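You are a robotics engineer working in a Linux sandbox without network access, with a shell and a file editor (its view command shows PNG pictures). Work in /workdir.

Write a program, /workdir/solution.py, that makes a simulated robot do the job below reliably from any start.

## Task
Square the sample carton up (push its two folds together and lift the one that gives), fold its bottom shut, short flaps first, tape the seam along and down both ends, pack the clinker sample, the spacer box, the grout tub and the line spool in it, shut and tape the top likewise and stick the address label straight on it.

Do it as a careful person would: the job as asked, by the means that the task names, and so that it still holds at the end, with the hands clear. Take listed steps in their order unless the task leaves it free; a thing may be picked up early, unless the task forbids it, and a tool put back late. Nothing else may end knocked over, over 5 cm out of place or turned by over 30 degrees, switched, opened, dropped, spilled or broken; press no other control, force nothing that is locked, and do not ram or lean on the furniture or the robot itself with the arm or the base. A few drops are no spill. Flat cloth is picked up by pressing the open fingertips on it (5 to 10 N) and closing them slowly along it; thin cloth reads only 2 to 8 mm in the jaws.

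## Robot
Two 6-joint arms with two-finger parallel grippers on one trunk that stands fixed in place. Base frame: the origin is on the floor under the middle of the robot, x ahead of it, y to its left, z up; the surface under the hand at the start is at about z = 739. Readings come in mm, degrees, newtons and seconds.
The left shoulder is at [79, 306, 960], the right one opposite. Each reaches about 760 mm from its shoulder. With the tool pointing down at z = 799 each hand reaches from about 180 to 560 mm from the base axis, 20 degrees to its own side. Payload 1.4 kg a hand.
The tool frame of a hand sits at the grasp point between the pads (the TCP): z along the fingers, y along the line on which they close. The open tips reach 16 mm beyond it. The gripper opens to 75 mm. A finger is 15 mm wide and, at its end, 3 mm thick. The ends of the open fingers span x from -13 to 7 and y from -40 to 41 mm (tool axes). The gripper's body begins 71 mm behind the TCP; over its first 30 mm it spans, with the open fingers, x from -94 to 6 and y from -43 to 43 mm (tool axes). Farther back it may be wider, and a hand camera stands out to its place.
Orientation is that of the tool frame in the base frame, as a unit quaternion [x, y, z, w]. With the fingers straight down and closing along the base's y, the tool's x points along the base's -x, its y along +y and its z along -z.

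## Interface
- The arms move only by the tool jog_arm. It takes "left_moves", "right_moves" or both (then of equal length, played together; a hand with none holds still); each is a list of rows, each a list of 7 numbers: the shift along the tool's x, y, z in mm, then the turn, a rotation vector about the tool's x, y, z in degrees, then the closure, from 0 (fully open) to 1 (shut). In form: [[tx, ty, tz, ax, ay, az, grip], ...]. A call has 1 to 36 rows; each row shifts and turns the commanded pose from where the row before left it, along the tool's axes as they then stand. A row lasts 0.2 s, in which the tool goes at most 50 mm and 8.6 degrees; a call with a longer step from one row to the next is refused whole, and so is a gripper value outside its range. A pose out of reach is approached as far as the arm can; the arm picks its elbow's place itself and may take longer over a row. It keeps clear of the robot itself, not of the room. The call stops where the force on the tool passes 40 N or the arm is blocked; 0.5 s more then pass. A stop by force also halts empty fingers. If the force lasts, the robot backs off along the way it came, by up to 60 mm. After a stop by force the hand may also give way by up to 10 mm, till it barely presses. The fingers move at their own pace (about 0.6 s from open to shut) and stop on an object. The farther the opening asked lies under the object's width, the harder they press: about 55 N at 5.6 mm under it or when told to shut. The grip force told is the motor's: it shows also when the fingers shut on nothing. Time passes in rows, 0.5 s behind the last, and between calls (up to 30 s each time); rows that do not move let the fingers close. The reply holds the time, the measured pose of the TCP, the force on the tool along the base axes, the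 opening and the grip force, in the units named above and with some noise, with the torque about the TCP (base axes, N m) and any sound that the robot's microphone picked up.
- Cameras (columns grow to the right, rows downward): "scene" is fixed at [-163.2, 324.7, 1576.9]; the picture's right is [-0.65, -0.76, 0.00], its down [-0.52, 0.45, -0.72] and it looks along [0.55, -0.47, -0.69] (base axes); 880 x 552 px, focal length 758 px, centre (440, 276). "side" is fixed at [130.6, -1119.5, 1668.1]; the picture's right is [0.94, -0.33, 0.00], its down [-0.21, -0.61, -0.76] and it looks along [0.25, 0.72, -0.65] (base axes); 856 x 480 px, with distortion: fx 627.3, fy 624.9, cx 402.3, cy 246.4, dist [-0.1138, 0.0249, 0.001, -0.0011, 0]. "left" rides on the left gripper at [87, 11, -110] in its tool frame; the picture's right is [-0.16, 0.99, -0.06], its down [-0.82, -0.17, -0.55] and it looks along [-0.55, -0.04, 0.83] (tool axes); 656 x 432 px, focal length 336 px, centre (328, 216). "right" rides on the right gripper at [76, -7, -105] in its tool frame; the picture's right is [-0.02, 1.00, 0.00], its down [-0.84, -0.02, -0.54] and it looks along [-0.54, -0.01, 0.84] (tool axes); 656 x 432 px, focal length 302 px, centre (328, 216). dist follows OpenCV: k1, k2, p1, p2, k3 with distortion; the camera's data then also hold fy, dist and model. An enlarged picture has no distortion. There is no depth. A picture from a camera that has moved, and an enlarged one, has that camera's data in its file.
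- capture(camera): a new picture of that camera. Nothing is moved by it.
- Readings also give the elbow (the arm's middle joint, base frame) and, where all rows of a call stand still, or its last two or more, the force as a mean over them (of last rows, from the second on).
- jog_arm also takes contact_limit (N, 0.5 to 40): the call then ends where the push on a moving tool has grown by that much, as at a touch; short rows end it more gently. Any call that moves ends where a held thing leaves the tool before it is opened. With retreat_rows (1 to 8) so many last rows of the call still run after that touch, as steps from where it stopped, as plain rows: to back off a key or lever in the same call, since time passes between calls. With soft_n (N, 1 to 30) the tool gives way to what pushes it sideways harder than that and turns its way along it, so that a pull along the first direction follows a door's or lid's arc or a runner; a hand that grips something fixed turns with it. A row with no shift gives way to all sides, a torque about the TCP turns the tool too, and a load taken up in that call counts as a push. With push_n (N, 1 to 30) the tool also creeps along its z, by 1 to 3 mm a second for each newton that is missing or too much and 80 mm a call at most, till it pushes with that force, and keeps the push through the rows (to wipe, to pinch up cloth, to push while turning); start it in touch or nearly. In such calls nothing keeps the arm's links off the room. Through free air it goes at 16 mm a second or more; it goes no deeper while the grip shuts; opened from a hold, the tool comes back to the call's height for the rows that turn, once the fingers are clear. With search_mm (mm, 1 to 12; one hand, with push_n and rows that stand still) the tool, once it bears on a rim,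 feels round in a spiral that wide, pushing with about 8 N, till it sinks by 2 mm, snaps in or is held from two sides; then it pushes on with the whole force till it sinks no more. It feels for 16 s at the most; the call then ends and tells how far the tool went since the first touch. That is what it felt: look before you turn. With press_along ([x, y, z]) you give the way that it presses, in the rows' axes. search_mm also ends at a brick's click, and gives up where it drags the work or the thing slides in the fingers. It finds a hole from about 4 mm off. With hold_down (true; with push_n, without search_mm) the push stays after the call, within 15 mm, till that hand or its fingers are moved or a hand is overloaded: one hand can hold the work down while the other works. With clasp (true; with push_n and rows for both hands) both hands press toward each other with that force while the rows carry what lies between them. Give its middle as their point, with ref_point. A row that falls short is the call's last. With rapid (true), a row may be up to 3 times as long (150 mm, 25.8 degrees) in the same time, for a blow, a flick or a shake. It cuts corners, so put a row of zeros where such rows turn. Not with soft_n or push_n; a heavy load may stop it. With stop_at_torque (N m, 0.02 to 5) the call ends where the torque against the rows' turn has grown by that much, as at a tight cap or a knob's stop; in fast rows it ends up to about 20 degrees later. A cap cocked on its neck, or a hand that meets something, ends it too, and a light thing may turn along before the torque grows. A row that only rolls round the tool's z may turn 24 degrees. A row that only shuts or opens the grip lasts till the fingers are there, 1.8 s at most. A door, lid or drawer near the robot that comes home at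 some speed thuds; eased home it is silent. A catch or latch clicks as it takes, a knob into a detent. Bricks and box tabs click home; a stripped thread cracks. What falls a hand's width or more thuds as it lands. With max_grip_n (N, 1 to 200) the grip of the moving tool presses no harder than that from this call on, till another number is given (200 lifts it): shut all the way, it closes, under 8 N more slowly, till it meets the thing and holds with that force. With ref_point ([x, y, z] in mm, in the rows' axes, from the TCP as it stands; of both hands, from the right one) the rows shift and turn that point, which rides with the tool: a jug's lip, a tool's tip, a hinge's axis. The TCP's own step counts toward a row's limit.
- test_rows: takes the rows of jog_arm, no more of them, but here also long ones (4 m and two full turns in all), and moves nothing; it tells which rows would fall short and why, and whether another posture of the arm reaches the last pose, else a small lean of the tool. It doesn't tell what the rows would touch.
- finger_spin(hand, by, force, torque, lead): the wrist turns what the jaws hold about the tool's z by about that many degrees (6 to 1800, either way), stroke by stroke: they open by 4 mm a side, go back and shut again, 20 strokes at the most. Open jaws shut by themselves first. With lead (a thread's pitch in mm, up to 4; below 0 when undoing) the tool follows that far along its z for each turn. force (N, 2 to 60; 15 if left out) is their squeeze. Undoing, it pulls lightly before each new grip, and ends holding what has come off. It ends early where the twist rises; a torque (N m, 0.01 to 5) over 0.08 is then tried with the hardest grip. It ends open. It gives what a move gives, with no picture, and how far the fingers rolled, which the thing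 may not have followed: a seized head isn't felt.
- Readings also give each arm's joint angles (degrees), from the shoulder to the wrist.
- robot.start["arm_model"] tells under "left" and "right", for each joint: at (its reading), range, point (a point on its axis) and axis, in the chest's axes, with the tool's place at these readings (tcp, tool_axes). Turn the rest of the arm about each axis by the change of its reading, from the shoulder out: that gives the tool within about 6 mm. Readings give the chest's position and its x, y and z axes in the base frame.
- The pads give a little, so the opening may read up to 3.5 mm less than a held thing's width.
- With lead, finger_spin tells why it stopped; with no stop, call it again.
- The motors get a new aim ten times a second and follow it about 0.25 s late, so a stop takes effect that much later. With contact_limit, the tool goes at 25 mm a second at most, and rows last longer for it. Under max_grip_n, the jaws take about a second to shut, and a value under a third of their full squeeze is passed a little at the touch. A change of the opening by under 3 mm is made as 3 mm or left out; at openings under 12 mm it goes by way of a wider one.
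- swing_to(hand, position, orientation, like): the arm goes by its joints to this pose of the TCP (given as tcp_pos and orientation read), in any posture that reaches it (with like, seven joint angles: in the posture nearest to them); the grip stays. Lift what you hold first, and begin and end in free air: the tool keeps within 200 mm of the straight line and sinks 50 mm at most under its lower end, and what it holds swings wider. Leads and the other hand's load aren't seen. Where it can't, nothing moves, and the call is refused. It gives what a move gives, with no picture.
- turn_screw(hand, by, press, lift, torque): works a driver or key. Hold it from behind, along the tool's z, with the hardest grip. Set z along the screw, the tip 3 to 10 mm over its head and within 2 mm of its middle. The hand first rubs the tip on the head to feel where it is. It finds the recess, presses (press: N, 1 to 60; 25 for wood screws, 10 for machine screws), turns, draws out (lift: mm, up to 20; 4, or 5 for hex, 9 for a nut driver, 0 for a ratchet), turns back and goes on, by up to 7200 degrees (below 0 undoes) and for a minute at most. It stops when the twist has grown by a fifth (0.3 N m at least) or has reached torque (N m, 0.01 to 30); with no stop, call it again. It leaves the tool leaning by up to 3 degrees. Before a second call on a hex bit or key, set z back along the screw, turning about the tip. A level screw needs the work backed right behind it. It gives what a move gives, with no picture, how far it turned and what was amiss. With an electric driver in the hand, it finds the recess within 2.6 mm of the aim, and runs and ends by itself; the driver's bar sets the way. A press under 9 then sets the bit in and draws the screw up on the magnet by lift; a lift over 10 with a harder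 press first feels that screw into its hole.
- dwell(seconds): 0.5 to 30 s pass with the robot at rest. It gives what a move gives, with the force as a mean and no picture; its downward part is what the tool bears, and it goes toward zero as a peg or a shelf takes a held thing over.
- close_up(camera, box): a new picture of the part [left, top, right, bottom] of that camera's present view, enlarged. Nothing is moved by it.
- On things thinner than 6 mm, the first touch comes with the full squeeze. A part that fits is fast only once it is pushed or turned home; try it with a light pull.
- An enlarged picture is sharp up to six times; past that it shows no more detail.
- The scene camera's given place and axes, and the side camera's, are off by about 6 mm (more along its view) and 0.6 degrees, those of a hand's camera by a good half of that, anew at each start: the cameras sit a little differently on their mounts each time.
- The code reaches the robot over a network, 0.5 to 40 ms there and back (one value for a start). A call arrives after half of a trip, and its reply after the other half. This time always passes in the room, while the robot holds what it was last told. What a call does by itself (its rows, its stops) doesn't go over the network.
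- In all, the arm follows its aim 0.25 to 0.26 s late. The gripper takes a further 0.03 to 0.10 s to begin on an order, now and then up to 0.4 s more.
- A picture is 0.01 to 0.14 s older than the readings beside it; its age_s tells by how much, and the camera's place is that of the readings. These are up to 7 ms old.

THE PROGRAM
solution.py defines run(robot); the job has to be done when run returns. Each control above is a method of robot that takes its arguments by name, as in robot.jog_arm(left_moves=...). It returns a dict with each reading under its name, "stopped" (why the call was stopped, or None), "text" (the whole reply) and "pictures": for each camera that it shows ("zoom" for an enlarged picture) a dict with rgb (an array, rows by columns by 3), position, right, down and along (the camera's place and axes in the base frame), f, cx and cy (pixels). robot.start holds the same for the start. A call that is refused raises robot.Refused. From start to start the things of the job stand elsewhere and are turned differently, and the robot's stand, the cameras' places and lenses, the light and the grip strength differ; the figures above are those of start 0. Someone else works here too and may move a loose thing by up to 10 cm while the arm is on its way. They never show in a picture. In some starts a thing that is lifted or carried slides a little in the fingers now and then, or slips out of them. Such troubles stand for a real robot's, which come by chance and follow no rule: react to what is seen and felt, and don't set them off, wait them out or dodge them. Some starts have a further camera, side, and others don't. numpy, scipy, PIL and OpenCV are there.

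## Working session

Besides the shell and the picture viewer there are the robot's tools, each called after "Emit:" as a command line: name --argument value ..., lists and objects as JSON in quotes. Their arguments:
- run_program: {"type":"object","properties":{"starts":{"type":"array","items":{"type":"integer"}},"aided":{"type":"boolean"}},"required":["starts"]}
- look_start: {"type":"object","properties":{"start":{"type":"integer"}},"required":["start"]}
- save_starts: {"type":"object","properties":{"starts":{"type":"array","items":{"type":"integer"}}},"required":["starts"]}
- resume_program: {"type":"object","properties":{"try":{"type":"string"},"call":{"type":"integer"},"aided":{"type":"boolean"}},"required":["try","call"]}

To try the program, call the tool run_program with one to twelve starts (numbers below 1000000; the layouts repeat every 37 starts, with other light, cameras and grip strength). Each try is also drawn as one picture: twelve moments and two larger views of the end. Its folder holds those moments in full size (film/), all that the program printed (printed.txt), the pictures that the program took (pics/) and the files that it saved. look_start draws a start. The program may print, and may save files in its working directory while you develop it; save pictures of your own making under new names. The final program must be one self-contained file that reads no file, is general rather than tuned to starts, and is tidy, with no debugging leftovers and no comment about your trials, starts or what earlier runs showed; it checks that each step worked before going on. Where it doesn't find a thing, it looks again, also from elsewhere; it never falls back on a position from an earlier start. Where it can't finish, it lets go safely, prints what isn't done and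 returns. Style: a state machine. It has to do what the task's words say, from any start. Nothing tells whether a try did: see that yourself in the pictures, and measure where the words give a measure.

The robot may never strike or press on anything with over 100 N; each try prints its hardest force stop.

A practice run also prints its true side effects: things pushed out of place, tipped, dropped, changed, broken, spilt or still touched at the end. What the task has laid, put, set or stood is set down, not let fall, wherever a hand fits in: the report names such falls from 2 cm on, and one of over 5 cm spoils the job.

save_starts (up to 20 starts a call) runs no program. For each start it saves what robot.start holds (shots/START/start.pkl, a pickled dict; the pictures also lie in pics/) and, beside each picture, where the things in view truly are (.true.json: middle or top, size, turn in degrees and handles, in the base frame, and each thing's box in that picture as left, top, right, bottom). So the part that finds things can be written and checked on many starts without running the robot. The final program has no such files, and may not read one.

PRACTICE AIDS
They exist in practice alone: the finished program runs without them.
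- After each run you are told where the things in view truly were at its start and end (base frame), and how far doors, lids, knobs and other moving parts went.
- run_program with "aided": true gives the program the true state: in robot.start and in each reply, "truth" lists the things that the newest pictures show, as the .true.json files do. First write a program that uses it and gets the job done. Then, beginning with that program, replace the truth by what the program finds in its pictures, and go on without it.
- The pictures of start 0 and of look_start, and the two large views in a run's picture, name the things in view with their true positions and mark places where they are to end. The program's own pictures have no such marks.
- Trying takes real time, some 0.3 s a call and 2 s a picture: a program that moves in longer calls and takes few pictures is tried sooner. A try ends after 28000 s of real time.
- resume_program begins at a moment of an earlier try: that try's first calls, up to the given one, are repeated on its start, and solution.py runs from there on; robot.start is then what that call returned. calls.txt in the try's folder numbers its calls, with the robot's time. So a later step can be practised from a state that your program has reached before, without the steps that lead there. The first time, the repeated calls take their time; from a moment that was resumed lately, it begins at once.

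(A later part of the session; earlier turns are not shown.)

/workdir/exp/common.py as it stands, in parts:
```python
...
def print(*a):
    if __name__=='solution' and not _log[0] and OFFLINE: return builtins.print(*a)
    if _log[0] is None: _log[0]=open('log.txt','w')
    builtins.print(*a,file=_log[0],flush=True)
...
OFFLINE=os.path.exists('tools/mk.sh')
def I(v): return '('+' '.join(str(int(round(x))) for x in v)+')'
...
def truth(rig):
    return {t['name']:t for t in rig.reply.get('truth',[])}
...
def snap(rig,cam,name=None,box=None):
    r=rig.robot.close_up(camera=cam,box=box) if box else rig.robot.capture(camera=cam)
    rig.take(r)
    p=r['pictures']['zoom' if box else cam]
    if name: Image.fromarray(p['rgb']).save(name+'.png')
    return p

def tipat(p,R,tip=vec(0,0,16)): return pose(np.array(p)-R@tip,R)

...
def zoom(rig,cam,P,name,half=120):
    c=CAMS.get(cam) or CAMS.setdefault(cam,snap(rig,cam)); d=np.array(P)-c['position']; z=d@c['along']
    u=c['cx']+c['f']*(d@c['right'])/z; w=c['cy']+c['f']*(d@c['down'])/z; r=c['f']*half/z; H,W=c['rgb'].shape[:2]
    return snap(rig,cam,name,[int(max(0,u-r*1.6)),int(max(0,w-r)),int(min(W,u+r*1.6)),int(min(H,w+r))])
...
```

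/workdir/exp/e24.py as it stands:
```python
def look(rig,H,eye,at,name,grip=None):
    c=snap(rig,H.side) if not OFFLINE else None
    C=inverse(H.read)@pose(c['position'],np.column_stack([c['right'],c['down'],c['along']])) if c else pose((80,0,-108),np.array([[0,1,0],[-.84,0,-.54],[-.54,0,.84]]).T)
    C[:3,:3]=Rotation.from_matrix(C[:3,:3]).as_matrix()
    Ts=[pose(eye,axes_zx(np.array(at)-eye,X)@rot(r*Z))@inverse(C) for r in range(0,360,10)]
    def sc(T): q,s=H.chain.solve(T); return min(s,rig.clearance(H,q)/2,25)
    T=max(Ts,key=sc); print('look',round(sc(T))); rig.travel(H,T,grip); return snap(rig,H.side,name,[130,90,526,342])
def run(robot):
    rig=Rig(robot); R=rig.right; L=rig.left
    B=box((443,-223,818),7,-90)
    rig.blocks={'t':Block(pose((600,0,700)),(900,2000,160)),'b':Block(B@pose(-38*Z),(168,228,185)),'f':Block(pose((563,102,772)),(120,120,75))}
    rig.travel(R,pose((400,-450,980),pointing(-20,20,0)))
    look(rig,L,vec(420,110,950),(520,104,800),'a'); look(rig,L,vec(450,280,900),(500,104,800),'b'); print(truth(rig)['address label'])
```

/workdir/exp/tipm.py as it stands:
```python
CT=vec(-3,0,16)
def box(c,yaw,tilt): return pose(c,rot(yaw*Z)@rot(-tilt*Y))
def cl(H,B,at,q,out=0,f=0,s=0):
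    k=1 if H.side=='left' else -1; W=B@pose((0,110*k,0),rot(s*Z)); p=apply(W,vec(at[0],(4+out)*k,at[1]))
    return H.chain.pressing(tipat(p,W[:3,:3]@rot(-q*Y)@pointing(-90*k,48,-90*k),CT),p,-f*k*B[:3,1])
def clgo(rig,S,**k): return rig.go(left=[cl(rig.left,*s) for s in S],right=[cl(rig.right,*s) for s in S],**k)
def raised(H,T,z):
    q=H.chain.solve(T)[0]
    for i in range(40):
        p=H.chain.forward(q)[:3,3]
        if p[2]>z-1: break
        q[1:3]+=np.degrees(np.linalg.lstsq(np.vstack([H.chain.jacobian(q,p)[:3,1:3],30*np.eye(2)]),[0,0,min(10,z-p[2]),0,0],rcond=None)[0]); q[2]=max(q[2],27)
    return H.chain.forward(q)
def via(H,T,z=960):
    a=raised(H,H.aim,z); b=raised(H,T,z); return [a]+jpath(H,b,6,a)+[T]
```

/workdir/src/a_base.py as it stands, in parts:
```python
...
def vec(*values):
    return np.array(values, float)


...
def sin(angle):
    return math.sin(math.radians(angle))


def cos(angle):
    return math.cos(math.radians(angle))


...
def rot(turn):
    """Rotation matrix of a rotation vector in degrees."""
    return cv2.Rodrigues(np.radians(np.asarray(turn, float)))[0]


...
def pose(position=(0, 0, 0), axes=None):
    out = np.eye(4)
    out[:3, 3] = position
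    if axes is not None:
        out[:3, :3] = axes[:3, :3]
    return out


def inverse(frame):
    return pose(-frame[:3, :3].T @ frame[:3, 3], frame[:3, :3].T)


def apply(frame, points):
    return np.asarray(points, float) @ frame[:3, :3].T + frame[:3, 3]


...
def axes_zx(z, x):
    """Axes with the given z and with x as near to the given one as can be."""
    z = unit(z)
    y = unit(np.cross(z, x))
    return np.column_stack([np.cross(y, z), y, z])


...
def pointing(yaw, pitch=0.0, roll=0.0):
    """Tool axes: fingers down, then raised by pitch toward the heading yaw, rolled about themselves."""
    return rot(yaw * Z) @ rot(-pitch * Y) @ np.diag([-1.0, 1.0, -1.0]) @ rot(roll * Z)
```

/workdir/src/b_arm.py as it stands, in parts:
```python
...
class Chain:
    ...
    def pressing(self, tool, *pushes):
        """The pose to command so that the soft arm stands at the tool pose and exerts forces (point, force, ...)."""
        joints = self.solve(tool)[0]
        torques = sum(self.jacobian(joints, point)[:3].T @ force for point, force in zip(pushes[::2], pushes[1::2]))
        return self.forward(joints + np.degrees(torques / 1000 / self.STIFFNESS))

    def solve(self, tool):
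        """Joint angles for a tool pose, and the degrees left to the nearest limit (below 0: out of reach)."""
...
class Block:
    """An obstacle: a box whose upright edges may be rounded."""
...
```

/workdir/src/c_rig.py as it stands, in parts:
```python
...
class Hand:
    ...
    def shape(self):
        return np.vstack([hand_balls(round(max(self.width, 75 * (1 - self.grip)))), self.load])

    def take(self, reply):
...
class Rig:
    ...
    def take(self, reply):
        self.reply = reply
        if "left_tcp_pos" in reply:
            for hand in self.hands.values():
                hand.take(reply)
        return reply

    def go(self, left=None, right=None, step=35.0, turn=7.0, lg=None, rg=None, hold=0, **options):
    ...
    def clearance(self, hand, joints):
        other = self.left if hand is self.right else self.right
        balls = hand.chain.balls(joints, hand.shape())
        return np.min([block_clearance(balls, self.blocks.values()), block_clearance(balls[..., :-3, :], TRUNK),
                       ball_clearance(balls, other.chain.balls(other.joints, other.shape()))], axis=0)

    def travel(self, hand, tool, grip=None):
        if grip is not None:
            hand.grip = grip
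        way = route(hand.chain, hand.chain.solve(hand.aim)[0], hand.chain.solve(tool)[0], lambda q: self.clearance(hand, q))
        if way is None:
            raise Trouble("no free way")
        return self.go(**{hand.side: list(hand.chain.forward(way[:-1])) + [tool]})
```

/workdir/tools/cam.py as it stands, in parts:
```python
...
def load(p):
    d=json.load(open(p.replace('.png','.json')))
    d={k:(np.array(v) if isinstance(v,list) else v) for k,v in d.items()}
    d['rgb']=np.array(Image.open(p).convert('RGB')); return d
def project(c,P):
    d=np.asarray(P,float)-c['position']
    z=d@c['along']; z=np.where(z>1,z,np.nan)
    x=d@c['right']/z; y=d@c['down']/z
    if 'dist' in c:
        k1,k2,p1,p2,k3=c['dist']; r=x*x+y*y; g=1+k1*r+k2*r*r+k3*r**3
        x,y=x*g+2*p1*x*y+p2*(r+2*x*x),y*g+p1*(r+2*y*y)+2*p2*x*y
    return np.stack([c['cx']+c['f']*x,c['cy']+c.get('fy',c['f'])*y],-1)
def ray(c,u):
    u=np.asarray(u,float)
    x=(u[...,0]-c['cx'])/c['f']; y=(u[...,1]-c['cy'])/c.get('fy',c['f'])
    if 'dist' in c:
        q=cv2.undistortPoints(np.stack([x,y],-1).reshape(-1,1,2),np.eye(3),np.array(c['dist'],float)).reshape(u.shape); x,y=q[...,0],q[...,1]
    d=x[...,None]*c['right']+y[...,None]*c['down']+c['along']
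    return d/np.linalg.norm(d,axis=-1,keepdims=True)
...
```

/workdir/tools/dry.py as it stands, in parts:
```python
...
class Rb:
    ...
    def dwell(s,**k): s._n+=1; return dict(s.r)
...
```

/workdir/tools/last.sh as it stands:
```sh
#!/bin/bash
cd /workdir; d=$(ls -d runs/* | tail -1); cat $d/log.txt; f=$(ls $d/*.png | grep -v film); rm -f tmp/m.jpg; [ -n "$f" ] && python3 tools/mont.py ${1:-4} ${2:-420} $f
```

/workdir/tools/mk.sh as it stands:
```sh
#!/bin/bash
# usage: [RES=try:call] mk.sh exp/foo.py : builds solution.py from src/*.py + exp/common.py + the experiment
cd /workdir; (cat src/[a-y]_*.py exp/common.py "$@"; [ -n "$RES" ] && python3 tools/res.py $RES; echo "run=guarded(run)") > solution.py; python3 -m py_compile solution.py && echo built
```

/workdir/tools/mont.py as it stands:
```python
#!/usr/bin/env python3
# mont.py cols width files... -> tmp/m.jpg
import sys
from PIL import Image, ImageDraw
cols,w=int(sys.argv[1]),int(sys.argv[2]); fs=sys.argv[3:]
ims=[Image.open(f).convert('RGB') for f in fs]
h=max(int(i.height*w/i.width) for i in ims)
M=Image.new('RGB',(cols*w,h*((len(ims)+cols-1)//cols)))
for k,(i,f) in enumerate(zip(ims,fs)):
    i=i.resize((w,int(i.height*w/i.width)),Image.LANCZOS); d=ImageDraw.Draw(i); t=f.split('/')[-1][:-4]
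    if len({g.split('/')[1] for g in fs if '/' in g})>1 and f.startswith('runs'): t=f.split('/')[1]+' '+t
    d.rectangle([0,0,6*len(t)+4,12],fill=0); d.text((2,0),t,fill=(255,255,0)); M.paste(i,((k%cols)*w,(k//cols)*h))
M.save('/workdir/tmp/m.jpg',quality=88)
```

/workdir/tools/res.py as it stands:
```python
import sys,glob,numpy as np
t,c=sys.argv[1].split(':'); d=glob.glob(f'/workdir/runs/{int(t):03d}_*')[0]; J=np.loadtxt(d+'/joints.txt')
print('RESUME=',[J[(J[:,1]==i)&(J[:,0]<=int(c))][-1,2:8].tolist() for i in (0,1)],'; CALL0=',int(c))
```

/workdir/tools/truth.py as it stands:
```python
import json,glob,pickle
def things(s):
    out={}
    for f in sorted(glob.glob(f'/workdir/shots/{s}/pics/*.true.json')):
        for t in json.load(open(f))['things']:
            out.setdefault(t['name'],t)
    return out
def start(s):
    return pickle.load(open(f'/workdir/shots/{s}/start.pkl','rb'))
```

View /workdir/tmp/m.jpg

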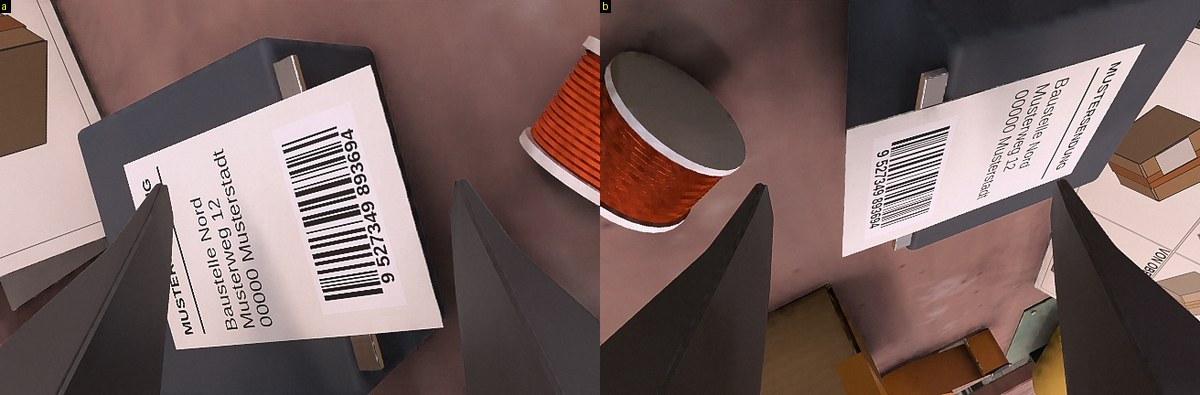

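```bash
cd /workdir && python3 - <<'E'
s=open('exp/e24.py').read(); open('exp/lk.py','w').write(s[:s.index('def run')].replace(',[130,90,526,342]',',box').replace('grip=None','grip=None,box=None'))
E
cat > exp/e25.py <<'E'
def run(robot):
    rig=Rig(robot); R=rig.right; L=rig.left
    B=box((443,-223,818),7,-90)
    rig.blocks={'t':Block(pose((600,0,700)),(900,2000,160)),'b':Block(B@pose(-38*Z),(168,228,185)),'f':Block(pose((555,102,772)),(140,120,75))}
    def rep(t,n=None):
        snap(rig,'right',n); l=truth(rig).get('address label',{}); print(rig.robot._n+CALL0-1,t,I(apply(L.read,CT)),I(L.force),round(L.width,1),[l.get(k) for k in ('centre','yaw','tilt','foot_top_z')])
    look(rig,R,vec(400,-110,960),(500,104,850),None)
    F=pose((537,105,810),rot(-5.5*Z))
    def t(x,z,P): return tipat(apply(F,(x,0,z)),F[:3,:3]@pointing(0,P,-90),CT)
    P=max(p for p in range(30,90,2) if L.chain.solve(t(-75,0,p))[1]>4); print(P)
    rig.travel(L,t(-75,12,P),.65); rig.go(left=t(-44,0,P),step=8,hold=2); rep('at','a')
    rig.go(lg=1,hold=2); rep('pinch')
    rig.go(left=[t(-42,15,P),t(-35,40,P)],step=6,hold=1); rep('peel','b')
    rig.go(left=[t(-20,70,P),t(-10,100,P)],step=6,hold=1); rep('peel','c')
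    rig.go(left=[t(-10,150,P),t(-10,150,85)],step=8,hold=1); rep('up','d'); snap(rig,'left','e')
E
RES=52:384 tools/mk.sh exp/tipm.py exp/fl.py exp/lk.py exp/e25.py && python3 tools/dry.py 52:384 2>&1| grep -v flaps | head -4;  python3 tools/dry.py 52:384 2>&1| tail -1
```

```text
built
look 22
70
389 at (493 109 810) (0 1 0) 75.0 [[537.0, 104.0, 810.0], -95.0, 0, [809.0, 811.0]]
391 pinch (493 109 810) (0 1 0) 75.0 [[537.0, 104.0, 810.0], -95.0, 0, [809.0, 811.0]]
dry ok
```

Emit:
resume_program --try "052_start4" --call 384 --aided true

```text
start 4: the program ran to its end; ended at 515 s after 24 calls; force stops 0; side effects: parcel label is still touched; picture: runs/053_start4/film.png
truly, at the start (base frame, mm): sample carton middle [358.0, -124.0, 737.0], turned -82.0 degrees; clinker sample middle [323.0, 127.0, 747.0], turned -91.0 degrees; sample carton inside top [314.0, -130.0, 818.0], turned -82.0 degrees; spacer box middle [471.0, 233.0, 753.0], turned 93.0 degrees; grout tub middle [590.0, 248.0, 753.0], turned -60.0 degrees; line spool middle [436.0, 146.0, 752.0], turned -93.0 degrees; address label middle [537.0, 104.0, 810.0], turned -95.0 degrees; sample carton left bottom flap middle [268.0, -107.0, 743.0], turned to 0.0 degrees (shut 90.0, open 0.0); sample carton left wall middle [354.0, -94.0, 743.0], turned to 2.0 degrees (shut 90.0, open 0.0); sample carton front bottom flap middle [268.0, -137.0, 737.0], turned to 0.0 degrees (shut 90.0, open 0.0); sample carton left top flap middle [441.0, -82.0, 743.0], turned to 0.0 degrees (shut 90.0, open 0.0); sample carton front top flap middle [449.0, -112.0, 737.0], turned to 0.0 degrees (shut 90.0, open 0.0); sample carton back bottom flap middle [290.0, -295.0, 746.0], turned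 to 0.0 degrees (shut 90.0, open 0.0); sample carton back wall middle [380.0, -283.0, 746.0], turned to 178.0 degrees (shut 90.0, open 0.0); sample carton right bottom flap middle [298.0, -325.0, 739.0], turned to -0.0 degrees (shut 90.0, open 0.0); sample carton right wall middle [385.0, -313.0, 739.0], turned to 2.0 degrees (shut 90.0, open 0.0)
truly, at the end (base frame, mm): sample carton middle [443.0, -221.0, 900.0], turned -83.0 degrees; clinker sample middle [323.0, 127.0, 747.0], turned -91.0 degrees; spacer box middle [471.0, 233.0, 753.0], turned 93.0 degrees; grout tub middle [590.0, 248.0, 753.0], turned -60.0 degrees; line spool middle [428.0, 117.0, 761.0], turned -54.0 degrees; address label middle [570.0, 104.0, 952.0], turned -96.0 degrees; sample carton left wall middle [430.0, -112.0, 818.0], turned to 88.2 degrees (shut 90.0, open 0.0); sample carton left bottom flap middle [481.0, -147.0, 820.0], turned to 89.9 degrees (shut 90.0, open 0.0); sample carton left top flap middle [343.0, -123.0, 818.0], turned to 0.1 degrees (shut 90.0, open 0.0); label feeder middle [563.0, 102.0, 772.0], turned -96.0 degrees; sample carton front bottom flap middle [493.0, -215.0, 860.0], turned to 90.1 degrees (shut 90.0, open 0.0); sample carton front top flap middle [352.0, -232.0, 899.0], turned to 1.1 degrees (shut 90.0, open 0.0); sample carton back bottom flap middle [493.0, -220.0, 777.0], turned to 90.2 degrees (shut 90.0, open 0.0); sample carton back wall middle [443.0, -226.0, 737.0], turned to 91.8 degrees (shut 90.0, open 0.0); sample carton back top flap middle [353.0, -237.0, 738.0], turned to 1.2 degrees (shut 90.0, open 0.0); crayon pack middle [492.0, 327.0, 746.0], turned 0.0 degrees
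truly, parts that move: sample carton left bottom flap turns from 90 (shut) to 0 (open) degrees: 0 at the start, 0 to 89.9 on the way, 89.9 at the end; sample carton left wall turns from 90 (shut) to 0 (open) degrees: 2 at the start, 2 to 88.2 on the way, 88.2 at the end; sample carton front bottom flap turns from 90 (shut) to 0 (open) degrees: 0 at the start, 0 to 90.1 on the way, 90.1 at the end; sample carton left top flap turns from 90 (shut) to 0 (open) degrees: 0 at the start, 0 to 0.1 on the way, 0.1 at the end; sample carton front top flap turns from 90 (shut) to 0 (open) degrees: 0 at the start, 0 to 1.1 on the way, 1.1 at the end; sample carton back bottom flap turns from 90 (shut) to 0 (open) degrees: 0 at the start, 0 to 90.2 on the way, 90.2 at the end; sample carton back wall turns from 90 (shut) to 0 (open) degrees: 178 at the start, 91.8 to 178 on the way, 91.8 at the end; sample carton right bottom flap turns from 90 (shut) to 0 (open) degrees: -0 at the start, -0 to 89.9 on the way, 89.9 at the end
```

```bash
cd /workdir && tools/last.sh 3 520
```

```text
look 22
70
395 at (493 107 815) (-1 0 1) 26.2 [[537.0, 105.0, 810.0], -96.0, 0, [809.0, 811.0]]
398 pinch (493 106 816) (-1 1 1) 0.2 [[538.0, 105.0, 816.0], -96.0, 0, [810.0, 823.0]]
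401 peel (501 107 849) (0 -1 0) 0.2 [[541.0, 105.0, 833.0], -96.0, 26, [810.0, 856.0]]
404 peel (526 104 908) (0 0 0) 0.2 [[562.0, 102.0, 885.0], -96.0, 34, [855.0, 915.0]]
407 up (528 104 963) (0 1 0) 0.2 [[570.0, 104.0, 952.0], -96.0, 21, [935.0, 969.0]]
```

View /workdir/tmp/m.jpg

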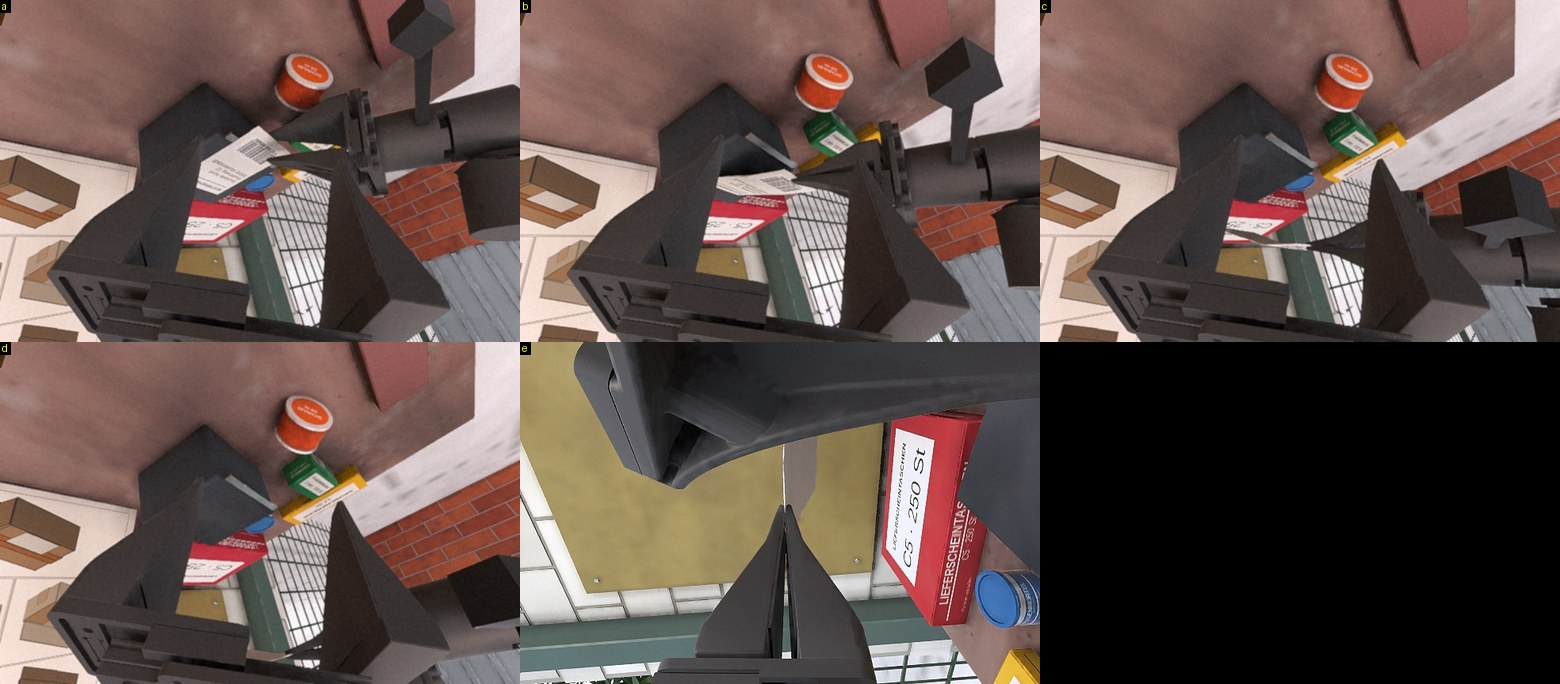

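```bash
cd /workdir && cat > exp/e26.py <<'E'
def run(robot):
    rig=Rig(robot); R=rig.right; L=rig.left
    B=box((443,-223,818),7,-90)
    rig.blocks={'t':Block(pose((600,0,700)),(900,2000,160)),'b':Block(B@pose(-38*Z),(168,228,185)),'f':Block(pose((555,102,772)),(140,120,75))}
    def rep(t,n=None):
        snap(rig,'scene'); l=truth(rig).get('address label',{}); print(rig.robot._n+CALL0-1,t,I(apply(L.read,CT)),I(L.force),round(L.width,1),[l.get(k) for k in ('centre','yaw','tilt','foot_top_z')],truth(rig).get('sample carton',{}).get('centre'))
        if n: zoom(rig,'scene',(440,-200,910),n,70)
    rig.travel(R,pose((330,-480,900),pointing(-30,0,0)),1)
    F=pose((443,-215,902),rot(-83*Z))
    def t(x,z,P=66,f=0): p=apply(F,(x,0,z)); return L.chain.pressing(tipat(p,F[:3,:3]@pointing(0,P,-90),CT),p,-f*Z)
    rig.travel(L,t(-44,90)); rep('above','a')
    for z in (50,25,8,0): rig.go(left=t(-44+z*z/220,z),step=6,hold=2); rep(z,f'b{50-z:02d}')
    rig.go(lg=.8,left=t(-44,6),hold=2); rep('open','c')
    rig.go(left=t(-75,6),step=6,hold=2); rep('back','d')
    rig.go(left=t(-100,40),step=10,hold=2); rep('away','e')
E
RES=53:408 tools/mk.sh exp/tipm.py exp/fl.py exp/lk.py exp/e26.py &&  python3 tools/dry.py 53:408 2>&1| tail -1
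```

```text
built
dry ok
```

Emit:
resume_program --try "053_start4" --call 408 --aided true

```text
start 4: the program ran to its end; ended at 543 s after 35 calls; force stops 0; side effects: parcel label is still touched; picture: runs/054_start4/film.png
truly, at the start (base frame, mm): sample carton middle [358.0, -124.0, 737.0], turned -82.0 degrees; clinker sample middle [323.0, 127.0, 747.0], turned -91.0 degrees; sample carton inside top [314.0, -130.0, 818.0], turned -82.0 degrees; spacer box middle [471.0, 233.0, 753.0], turned 93.0 degrees; grout tub middle [590.0, 248.0, 753.0], turned -60.0 degrees; line spool middle [436.0, 146.0, 752.0], turned -93.0 degrees; address label middle [537.0, 104.0, 810.0], turned -95.0 degrees; sample carton left bottom flap middle [268.0, -107.0, 743.0], turned to 0.0 degrees (shut 90.0, open 0.0); sample carton left wall middle [354.0, -94.0, 743.0], turned to 2.0 degrees (shut 90.0, open 0.0); sample carton front bottom flap middle [268.0, -137.0, 737.0], turned to 0.0 degrees (shut 90.0, open 0.0); sample carton left top flap middle [441.0, -82.0, 743.0], turned to 0.0 degrees (shut 90.0, open 0.0); sample carton front top flap middle [449.0, -112.0, 737.0], turned to 0.0 degrees (shut 90.0, open 0.0); sample carton back bottom flap middle [290.0, -295.0, 746.0], turned to 0.0 degrees (shut 90.0, open 0.0); sample carton back wall middle [380.0, -283.0, 746.0], turned to 178.0 degrees (shut 90.0, open 0.0); sample carton right bottom flap middle [298.0, -325.0, 739.0], turned to -0.0 degrees (shut 90.0, open 0.0); sample carton right wall middle [385.0, -313.0, 739.0], turned to 2.0 degrees (shut 90.0, open 0.0)
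truly, at the end (base frame, mm): sample carton middle [437.0, -147.0, 900.0], turned -79.0 degrees; clinker sample middle [323.0, 127.0, 747.0], turned -91.0 degrees; spacer box middle [471.0, 233.0, 753.0], turned 93.0 degrees; grout tub middle [590.0, 248.0, 753.0], turned -60.0 degrees; line spool middle [428.0, 117.0, 761.0], turned -54.0 degrees; address label middle [438.0, -160.0, 919.0], turned -170.0 degrees; sample carton front top flap middle [347.0, -164.0, 899.0], turned to 1.1 degrees (shut 90.0, open 0.0); sample carton left wall middle [416.0, -40.0, 818.0], turned to 88.2 degrees (shut 90.0, open 0.0); sample carton left top flap middle [330.0, -56.0, 818.0], turned to 0.1 degrees (shut 90.0, open 0.0); sample carton right wall middle [458.0, -259.0, 818.0], turned to 88.2 degrees (shut 90.0, open 0.0); sample carton back wall middle [438.0, -152.0, 737.0], turned to 91.8 degrees (shut 90.0, open 0.0); sample carton right top flap middle [372.0, -275.0, 819.0], turned to 0.6 degrees (shut 90.0, open 0.0); sample carton back top flap middle [348.0, -169.0, 737.0], turned to 1.2 degrees (shut 90.0, open 0.0); red tape gun middle [518.0, -492.0, 764.0], turned 41.0 degrees; label feeder middle [563.0, 102.0, 772.0], turned -96.0 degrees; spare tape roll middle [531.0, -713.0, 759.0], turned -86.0 degrees
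truly, parts that move: sample carton left bottom flap turns from 90 (shut) to 0 (open) degrees: 0 at the start, 0 to 89.9 on the way, 89.9 at the end; sample carton left wall turns from 90 (shut) to 0 (open) degrees: 2 at the start, 2 to 88.2 on the way, 88.2 at the end; sample carton front bottom flap turns from 90 (shut) to 0 (open) degrees: 0 at the start, 0 to 90.1 on the way, 90.1 at the end; sample carton left top flap turns from 90 (shut) to 0 (open) degrees: 0 at the start, 0 to 0.1 on the way, 0.1 at the end; sample carton front top flap turns from 90 (shut) to 0 (open) degrees: 0 at the start, 0 to 1.1 on the way, 1.1 at the end; sample carton back bottom flap turns from 90 (shut) to 0 (open) degrees: 0 at the start, 0 to 90.2 on the way, 90.1 at the end; sample carton back wall turns from 90 (shut) to 0 (open) degrees: 178 at the start, 91.8 to 178 on the way, 91.8 at the end; sample carton right bottom flap turns from 90 (shut) to 0 (open) degrees: -0 at the start, -0 to 89.9 on the way, 89.9 at the end
```

```bash
cd /workdir && tools/last.sh 4 400
```

```text
413 above (438 -172 996) (-4 2 -1) 0.2 [[445.0, -211.0, 965.0], -173.0, 38, [932.0, 999.0]] [443.0, -221.0, 900.0]
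418 50 (439 -184 957) (0 0 0) 0.2 [[447.0, -226.0, 931.0], -174.0, 31, [902.0, 959.0]] [443.0, -221.0, 900.0]
422 25 (436 -178 932) (1 -1 0) 0.2 [[442.0, -226.0, 918.0], -174.0, 16, [902.0, 935.0]] [443.0, -221.0, 900.0]
426 8 (437 -176 918) (0 0 1) 0.2 [[442.0, -225.0, 911.0], -174.0, 3, [902.0, 921.0]] [443.0, -221.0, 900.0]
430 0 (437 -176 916) (0 0 2) 0.2 [[442.0, -225.0, 911.0], -174.0, 3, [902.0, 919.0]] [443.0, -221.0, 900.0]
434 open (437 -175 914) (0 0 0) 15.1 [[442.0, -223.0, 905.0], -174.0, 0, [902.0, 909.0]] [442.0, -220.0, 900.0]
438 back (434 -147 914) (2 -1 0) 15.1 [[439.0, -195.0, 905.0], -173.0, 0, [902.0, 909.0]] [440.0, -192.0, 900.0]
442 away (431 -119 938) (1 -2 0) 15.1 [[438.0, -160.0, 919.0], -170.0, 0, [902.0, 936.0]] [437.0, -147.0, 900.0]
```

View /workdir/tmp/m.jpg

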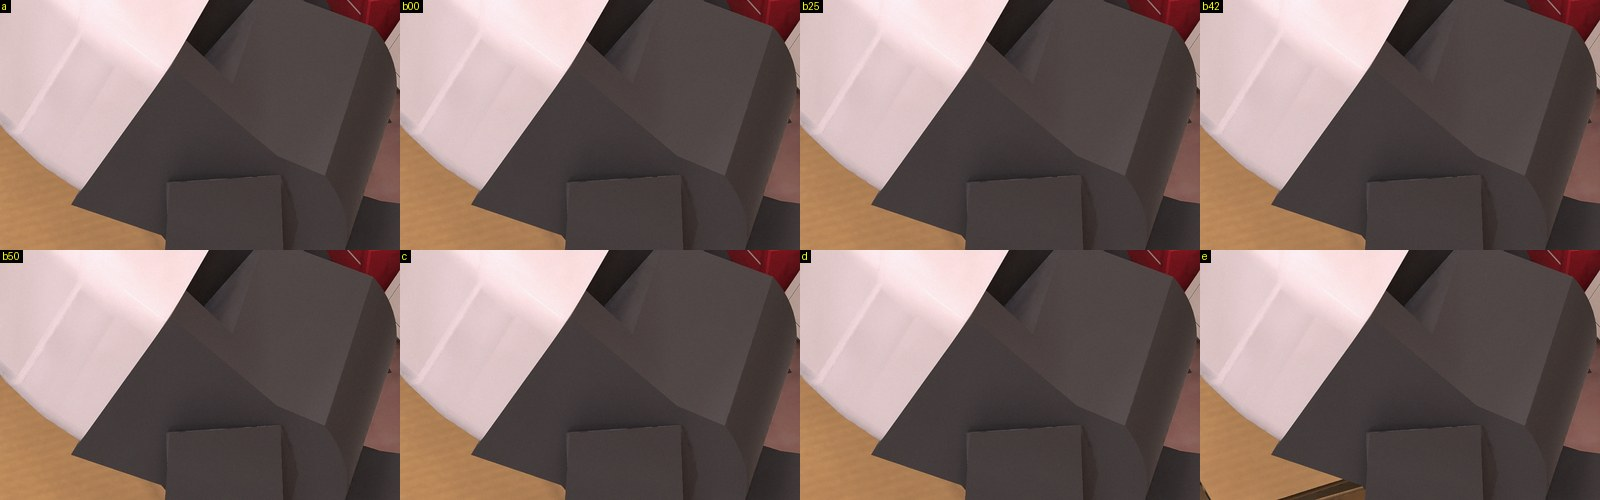

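```bash
cd /workdir && python3 - <<'E'
s=open('exp/e26.py').read()
a=s.index("    rig.travel(L,t(-44,90))")
s=s[:a].replace("    rig.travel(R,pose((330,-480,900),pointing(-30,0,0)),1)\n","")+'''    def r(x,y,z,f=0): p=apply(F,(x,y,z)); return R.chain.pressing(tipat(p,pointing(60,25,-37+90),CT),p,-f*Z)
    rig.travel(R,r(20,0,25),1); rig.go(right=[r(20,0,0),r(20,0,0,12)],step=8,hold=2); rep('press')
    rig.go(lg=.8,left=t(-44,0),hold=2); rep('open')
    for x in (-65,-90,-115): rig.go(left=t(x,0),step=6,hold=2); rep(x)
    rig.go(left=t(-150,40),step=10,hold=2); rep('away'); snap(rig,'left','a')
    rig.go(right=[r(50,0,0,8),r(-52,0,0,8),r(-52,0,30),r(40,0,60)],step=12,hold=2); rep('wiped'); snap(rig,'left','b'); snap(rig,'right','c')
'''
open('exp/e27.py','w').write(s)
E
RES=54:430 tools/mk.sh exp/tipm.py exp/fl.py exp/lk.py exp/e27.py &&  python3 tools/dry.py 54:430 2>&1| tail -1
```

```text
built
dry ok
```

Emit:
resume_program --try "054_start4" --call 430 --aided true

```text
start 4: the program ran to its end; ended at 559 s after 26 calls; force stops 0; side effects: none; picture: runs/055_start4/film.png
truly, at the start (base frame, mm): sample carton middle [358.0, -124.0, 737.0], turned -82.0 degrees; clinker sample middle [323.0, 127.0, 747.0], turned -91.0 degrees; sample carton inside top [314.0, -130.0, 818.0], turned -82.0 degrees; spacer box middle [471.0, 233.0, 753.0], turned 93.0 degrees; grout tub middle [590.0, 248.0, 753.0], turned -60.0 degrees; line spool middle [436.0, 146.0, 752.0], turned -93.0 degrees; address label middle [537.0, 104.0, 810.0], turned -95.0 degrees; sample carton left bottom flap middle [268.0, -107.0, 743.0], turned to 0.0 degrees (shut 90.0, open 0.0); sample carton left wall middle [354.0, -94.0, 743.0], turned to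 2.0 degrees (shut 90.0, open 0.0); sample carton front bottom flap middle [268.0, -137.0, 737.0], turned to 0.0 degrees (shut 90.0, open 0.0); sample carton left top flap middle [441.0, -82.0, 743.0], turned to 0.0 degrees (shut 90.0, open 0.0); sample carton front top flap middle [449.0, -112.0, 737.0], turned to 0.0 degrees (shut 90.0, open 0.0); sample carton back bottom flap middle [290.0, -295.0, 746.0], turned to 0.0 degrees (shut 90.0, open 0.0); sample carton back wall middle [380.0, -283.0, 746.0], turned to 178.0 degrees (shut 90.0, open 0.0); sample carton right bottom flap middle [298.0, -325.0, 739.0], turned to -0.0 degrees (shut 90.0, open 0.0); sample carton right wall middle [385.0, -313.0, 739.0], turned to 2.0 degrees (shut 90.0, open 0.0)
truly, at the end (base frame, mm): sample carton middle [436.0, -162.0, 900.0], turned -83.0 degrees; clinker sample middle [323.0, 127.0, 747.0], turned -91.0 degrees; spacer box middle [471.0, 233.0, 753.0], turned 93.0 degrees; grout tub middle [590.0, 248.0, 753.0], turned -60.0 degrees; line spool middle [428.0, 117.0, 761.0], turned -54.0 degrees; address label middle [435.0, -165.0, 903.0], turned -174.0 degrees; sample carton left wall middle [422.0, -54.0, 818.0], turned to 88.1 degrees (shut 90.0, open 0.0); sample carton left bottom flap middle [474.0, -88.0, 820.0], turned to 89.8 degrees (shut 90.0, open 0.0); sample carton front top flap middle [345.0, -174.0, 899.0], turned to 1.1 degrees (shut 90.0, open 0.0); sample carton front bottom flap middle [486.0, -156.0, 860.0], turned to 90.1 degrees (shut 90.0, open 0.0); sample carton left top flap middle [335.0, -65.0, 818.0], turned to 0.1 degrees (shut 90.0, open 0.0); sample carton right wall middle [450.0, -276.0, 818.0], turned to 88.1 degrees (shut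 90.0, open 0.0); sample carton right top flap middle [364.0, -286.0, 819.0], turned to 0.6 degrees (shut 90.0, open 0.0); sample carton back bottom flap middle [487.0, -161.0, 777.0], turned to 90.1 degrees (shut 90.0, open 0.0); sample carton back wall middle [436.0, -167.0, 737.0], turned to 91.9 degrees (shut 90.0, open 0.0); sample carton back top flap middle [346.0, -179.0, 738.0], turned to 1.2 degrees (shut 90.0, open 0.0)
truly, parts that move: sample carton left bottom flap turns from 90 (shut) to 0 (open) degrees: 0 at the start, 0 to 89.8 on the way, 89.8 at the end; sample carton left wall turns from 90 (shut) to 0 (open) degrees: 2 at the start, 2 to 88.2 on the way, 88.1 at the end; sample carton front bottom flap turns from 90 (shut) to 0 (open) degrees: 0 at the start, 0 to 90.1 on the way, 90.1 at the end; sample carton left top flap turns from 90 (shut) to 0 (open) degrees: 0 at the start, 0 to 0.1 on the way, 0.1 at the end; sample carton front top flap turns from 90 (shut) to 0 (open) degrees: 0 at the start, 0 to 1.1 on the way, 1.1 at the end; sample carton back bottom flap turns from 90 (shut) to 0 (open) degrees: 0 at the start, 0 to 90.2 on the way, 90.1 at the end; sample carton back wall turns from 90 (shut) to 0 (open) degrees: 178 at the start, 91.8 to 178 on the way, 91.9 at the end; sample carton right bottom flap turns from 90 (shut) to 0 (open) degrees: -0 at the start, -0 to -0 on the way, -0 at the end
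```

```bash
cd /workdir && tools/last.sh 3 500
```

```text
435 press (437 -176 916) (2 -1 1) 0.2 [[442.0, -225.0, 911.0], -174.0, 3, [902.0, 919.0]] [442.0, -221.0, 901.0]
438 open (438 -176 915) (0 -1 0) 15.1 [[443.0, -224.0, 906.0], -174.0, 0, [902.0, 910.0]] [443.0, -221.0, 900.0]
441 -65 (436 -160 914) (2 -2 1) 15.1 [[443.0, -224.0, 903.0], -174.0, 0, [902.0, 904.0]] [443.0, -221.0, 900.0]
444 -90 (433 -134 913) (2 -2 1) 15.1 [[443.0, -224.0, 903.0], -174.0, 0, [902.0, 904.0]] [443.0, -221.0, 900.0]
447 -115 (429 -104 902) (2 -1 -1) 15.1 [[443.0, -223.0, 903.0], -174.0, 0, [902.0, 904.0]] [443.0, -221.0, 900.0]
450 away (426 -70 941) (0 -1 0) 15.1 [[443.0, -223.0, 903.0], -174.0, 0, [902.0, 904.0]] [443.0, -221.0, 900.0]
454 wiped (426 -70 941) (0 -1 -1) 15.1 [[435.0, -165.0, 903.0], -174.0, 0, [902.0, 904.0]] [436.0, -162.0, 900.0]
```

View /workdir/tmp/m.jpg

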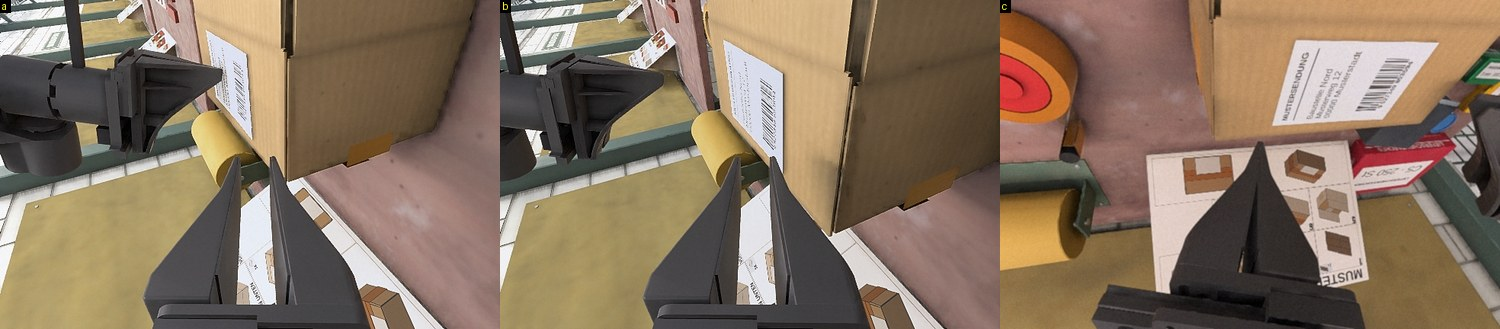

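```bash
cd /workdir
python3 - <<'E'
import sys,json; sys.path.insert(0,'tools')
import cam, numpy as np
for n in ('left','right','scene','side'):
    o=[]
    for s in range(37):
        p=f'shots/{s}/pics/000_{n}'
        try: c=cam.load(p+'.png')
        except: continue
        H,W=c['rgb'].shape[:2]; e=[]
        for t in json.load(open(p+'.true.json'))['things']:
            b=t.get('box')
            if not b or t['name'] not in('grout tub','line spool','spacer box','clinker sample') or min(b[0],b[1],W-b[2],H-b[3])<3: continue
            a=np.radians(t['yaw']); R=np.array([[np.cos(a),-np.sin(a),0],[np.sin(a),np.cos(a),0],[0,0,1]])
            P=np.array([[x,y,z] for x in(-.5,.5) for y in(-.5,.5) for z in(-.5,.5)])*t['size']@R.T+t['centre']; u=cam.project(c,P)
            m=(u.min(0)+u.max(0))/2; d=np.degrees(np.cross(cam.ray(c,m),cam.ray(c,np.array([b[0]+b[2],b[1]+b[3]])/2))); e+=[[d@c['right'],d@c['down']]]
        if e: o+=[f'{s}:{np.median(e,0)[0]:.1f},{np.median(e,0)[1]:.1f}']
    print(n,*o)
print([s for s in range(37) if not __import__('os').path.exists(f'shots/{s}/pics/000_side.png')])
E
```

```text
left 0:-2.7,2.5 1:1.4,1.8 2:0.3,1.1 3:2.7,-3.3 4:0.0,0.5 5:0.4,1.3 6:-0.2,-2.0 7:0.3,0.3 8:0.6,3.6 9:-2.0,-2.3 10:-1.3,-0.7 11:-1.6,0.6 12:-1.5,-0.4 13:2.5,-1.8 14:-0.4,-1.0 15:-1.6,-2.6 16:-0.0,-2.1 17:-2.2,-0.7 18:1.0,-0.1 19:-1.6,-2.6 20:0.6,-0.7 21:0.0,-0.6 22:-1.3,2.7 23:-0.8,-1.4 24:1.1,1.1 25:-1.6,0.6 26:-1.3,-1.6 27:-1.7,-0.0 28:0.6,-1.1 29:-0.3,3.2 30:-0.5,2.7 32:1.6,-1.3 34:0.1,-2.3 35:0.5,0.1
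right 0:0.5,0.3 1:1.6,0.0 2:-1.0,0.8 3:0.1,-0.7 4:-0.5,2.5 5:3.1,0.4 6:1.2,0.1 7:1.2,0.4 8:-0.1,-1.0 9:0.6,-1.2 10:1.3,-1.6 11:1.1,-0.1 12:-0.1,1.5 13:0.1,2.3 14:2.1,0.8 15:-1.5,-0.8 16:1.7,0.9 17:2.3,2.2 18:-0.9,1.0 19:1.1,3.4 20:0.9,0.2 21:0.5,0.6 23:-2.4,3.2 24:1.6,0.8 25:-1.2,1.7 26:0.0,0.5 27:-2.8,0.7 28:-0.2,1.0 29:2.2,0.7 30:0.1,1.7 31:0.8,0.5 32:1.3,-0.7 33:2.3,0.2 34:-0.7,-0.7 35:0.1,0.8 36:0.6,1.6
scene 0:-0.3,0.7 1:0.7,0.2 2:-0.3,0.5 3:0.0,-0.0 4:-0.1,-0.2 5:-0.3,0.0 6:-0.3,0.4 7:0.1,0.6 8:-0.3,-0.4 9:-1.0,-0.6 10:-0.1,0.1 11:0.4,1.2 12:-0.1,0.2 13:-0.1,0.7 14:0.2,-0.6 15:-0.1,0.5 16:-0.1,0.5 17:-0.4,0.2 18:-0.1,0.3 19:-0.1,0.1 20:-0.2,-0.2 21:-0.4,-0.8 22:0.1,0.4 23:-0.2,-0.7 24:0.3,-0.1 25:-0.2,0.1 26:0.1,-0.2 27:-0.3,-0.0 28:-0.7,0.4 29:0.3,-0.2 30:0.4,0.1 31:-0.1,0.1 32:-0.5,-0.5 33:0.3,-0.3 34:0.2,0.0 35:0.5,0.1 36:0.4,-0.2
side 0:0.1,0.4 1:0.2,0.1 2:-0.2,-0.6 3:-0.4,0.0 4:0.1,-0.1 5:0.1,0.1 6:0.0,-0.6 7:0.2,0.1 8:0.2,-0.7 9:-0.1,-0.1 10:-0.4,-0.2 11:-0.1,0.1 12:-0.4,-0.2 13:-0.4,0.1 14:0.2,-0.1 15:0.1,0.2 16:0.0,0.1 17:0.5,0.4 18:-0.2,-0.4 19:0.2,0.2 20:-0.1,-0.4 21:-0.0,-0.1 22:0.0,0.3 23:0.6,-0.1 24:0.1,0.2 25:0.1,-0.1 26:0.2,0.2 27:-0.2,0.5 28:0.5,-0.0 29:0.3,-0.1 30:0.3,-0.2 31:0.1,-0.2 32:-0.2,0.2 33:0.1,-0.3 34:0.0,0.1 35:0.5,-0.2 36:-0.2,-0.2
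[]
```

```bash
cd /workdir && ls runs/055_start4/pics | head -5; cat runs/055_start4/pics/*left.json | head -c 600; cat > exp/e28.py <<'E'
def run(robot):
    rig=Rig(robot); rng=np.random.default_rng(1); out=[]
    rig.blocks={'t':Block(pose((600,0,700)),(900,2000,260)),'w':Block(pose((820,0,850)),(400,2000,400))}
    for H,k in ((rig.left,1),(rig.right,-1)):
        c=robot.start['pictures'][H.side]; C=inverse(H.read if k>0 else R0)@pose(c['position'],Rotation.from_matrix(np.column_stack([c['right'],c['down'],c['along']])).as_matrix())
        if k>0: R0=rig.right.read; rig.travel(rig.right,pose((250,-520,1000),pointing(-45,10,0)),1)
        n=0
        while n<30:
            at=vec(rng.uniform(380,560),rng.uniform(-250,100)-100*(k<0),740); eye=vec(rng.uniform(230,560),at[1]+rng.uniform(-200,200)+80*k,rng.uniform(930,1200))
            T=pose(eye,axes_zx(at-eye,X)@rot(rng.uniform(0,360)*Z))@inverse(C); q,s=H.chain.solve(T)
            if s<8 or rig.clearance(H,q)<30: continue
            rig.travel(H,T,1); rig.take(robot.dwell(seconds=.5)); j=H.joints; F=np.r_[H.force,H.torque]; rd=H.read; p=snap(rig,H.side); out+=[dict(side=H.side,aim=q,joints=j,read=rd,F=F,pic=p)]; n+=1
        if k>0: rig.travel(H,pose((280,480,1000),pointing(40,10,0)))
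    if not OFFLINE: pickle.dump(dict(views=out,model=robot.start['arm_model'],start=robot.start['pictures']),open('cal.pkl','wb'))
E
tools/mk.sh exp/e28.py && time python3 tools/dry.py 3 2>&1| tail -1; python3 -c "import cv2; print(cv2.__version__, hasattr(cv2,'SIFT_create'))"
```

```text
497_scene.json
497_scene.png
502_scene.json
502_scene.png
505_scene.json
{"position": [322.0, 29.8, 990.0], "right": [-0.0233, 0.3886, -0.9211], "down": [0.7523, 0.6135, 0.2398], "along": [0.6583, -0.6874, -0.3067], "f": 373.2, "cx": 328.0, "cy": 216.0, "age_s": 0.108}{"position": [322.0, 29.8, 990.0], "right": [-0.0233, 0.3886, -0.9211], "down": [0.7523, 0.6135, 0.2398], "along": [0.6583, -0.6874, -0.3067], "f": 373.2, "cx": 328.0, "cy": 216.0, "age_s": 0.118}built
dry ok
4.12.0 True
real	0m3.669s
user	0m3.730s
sys	0m0.087s
```

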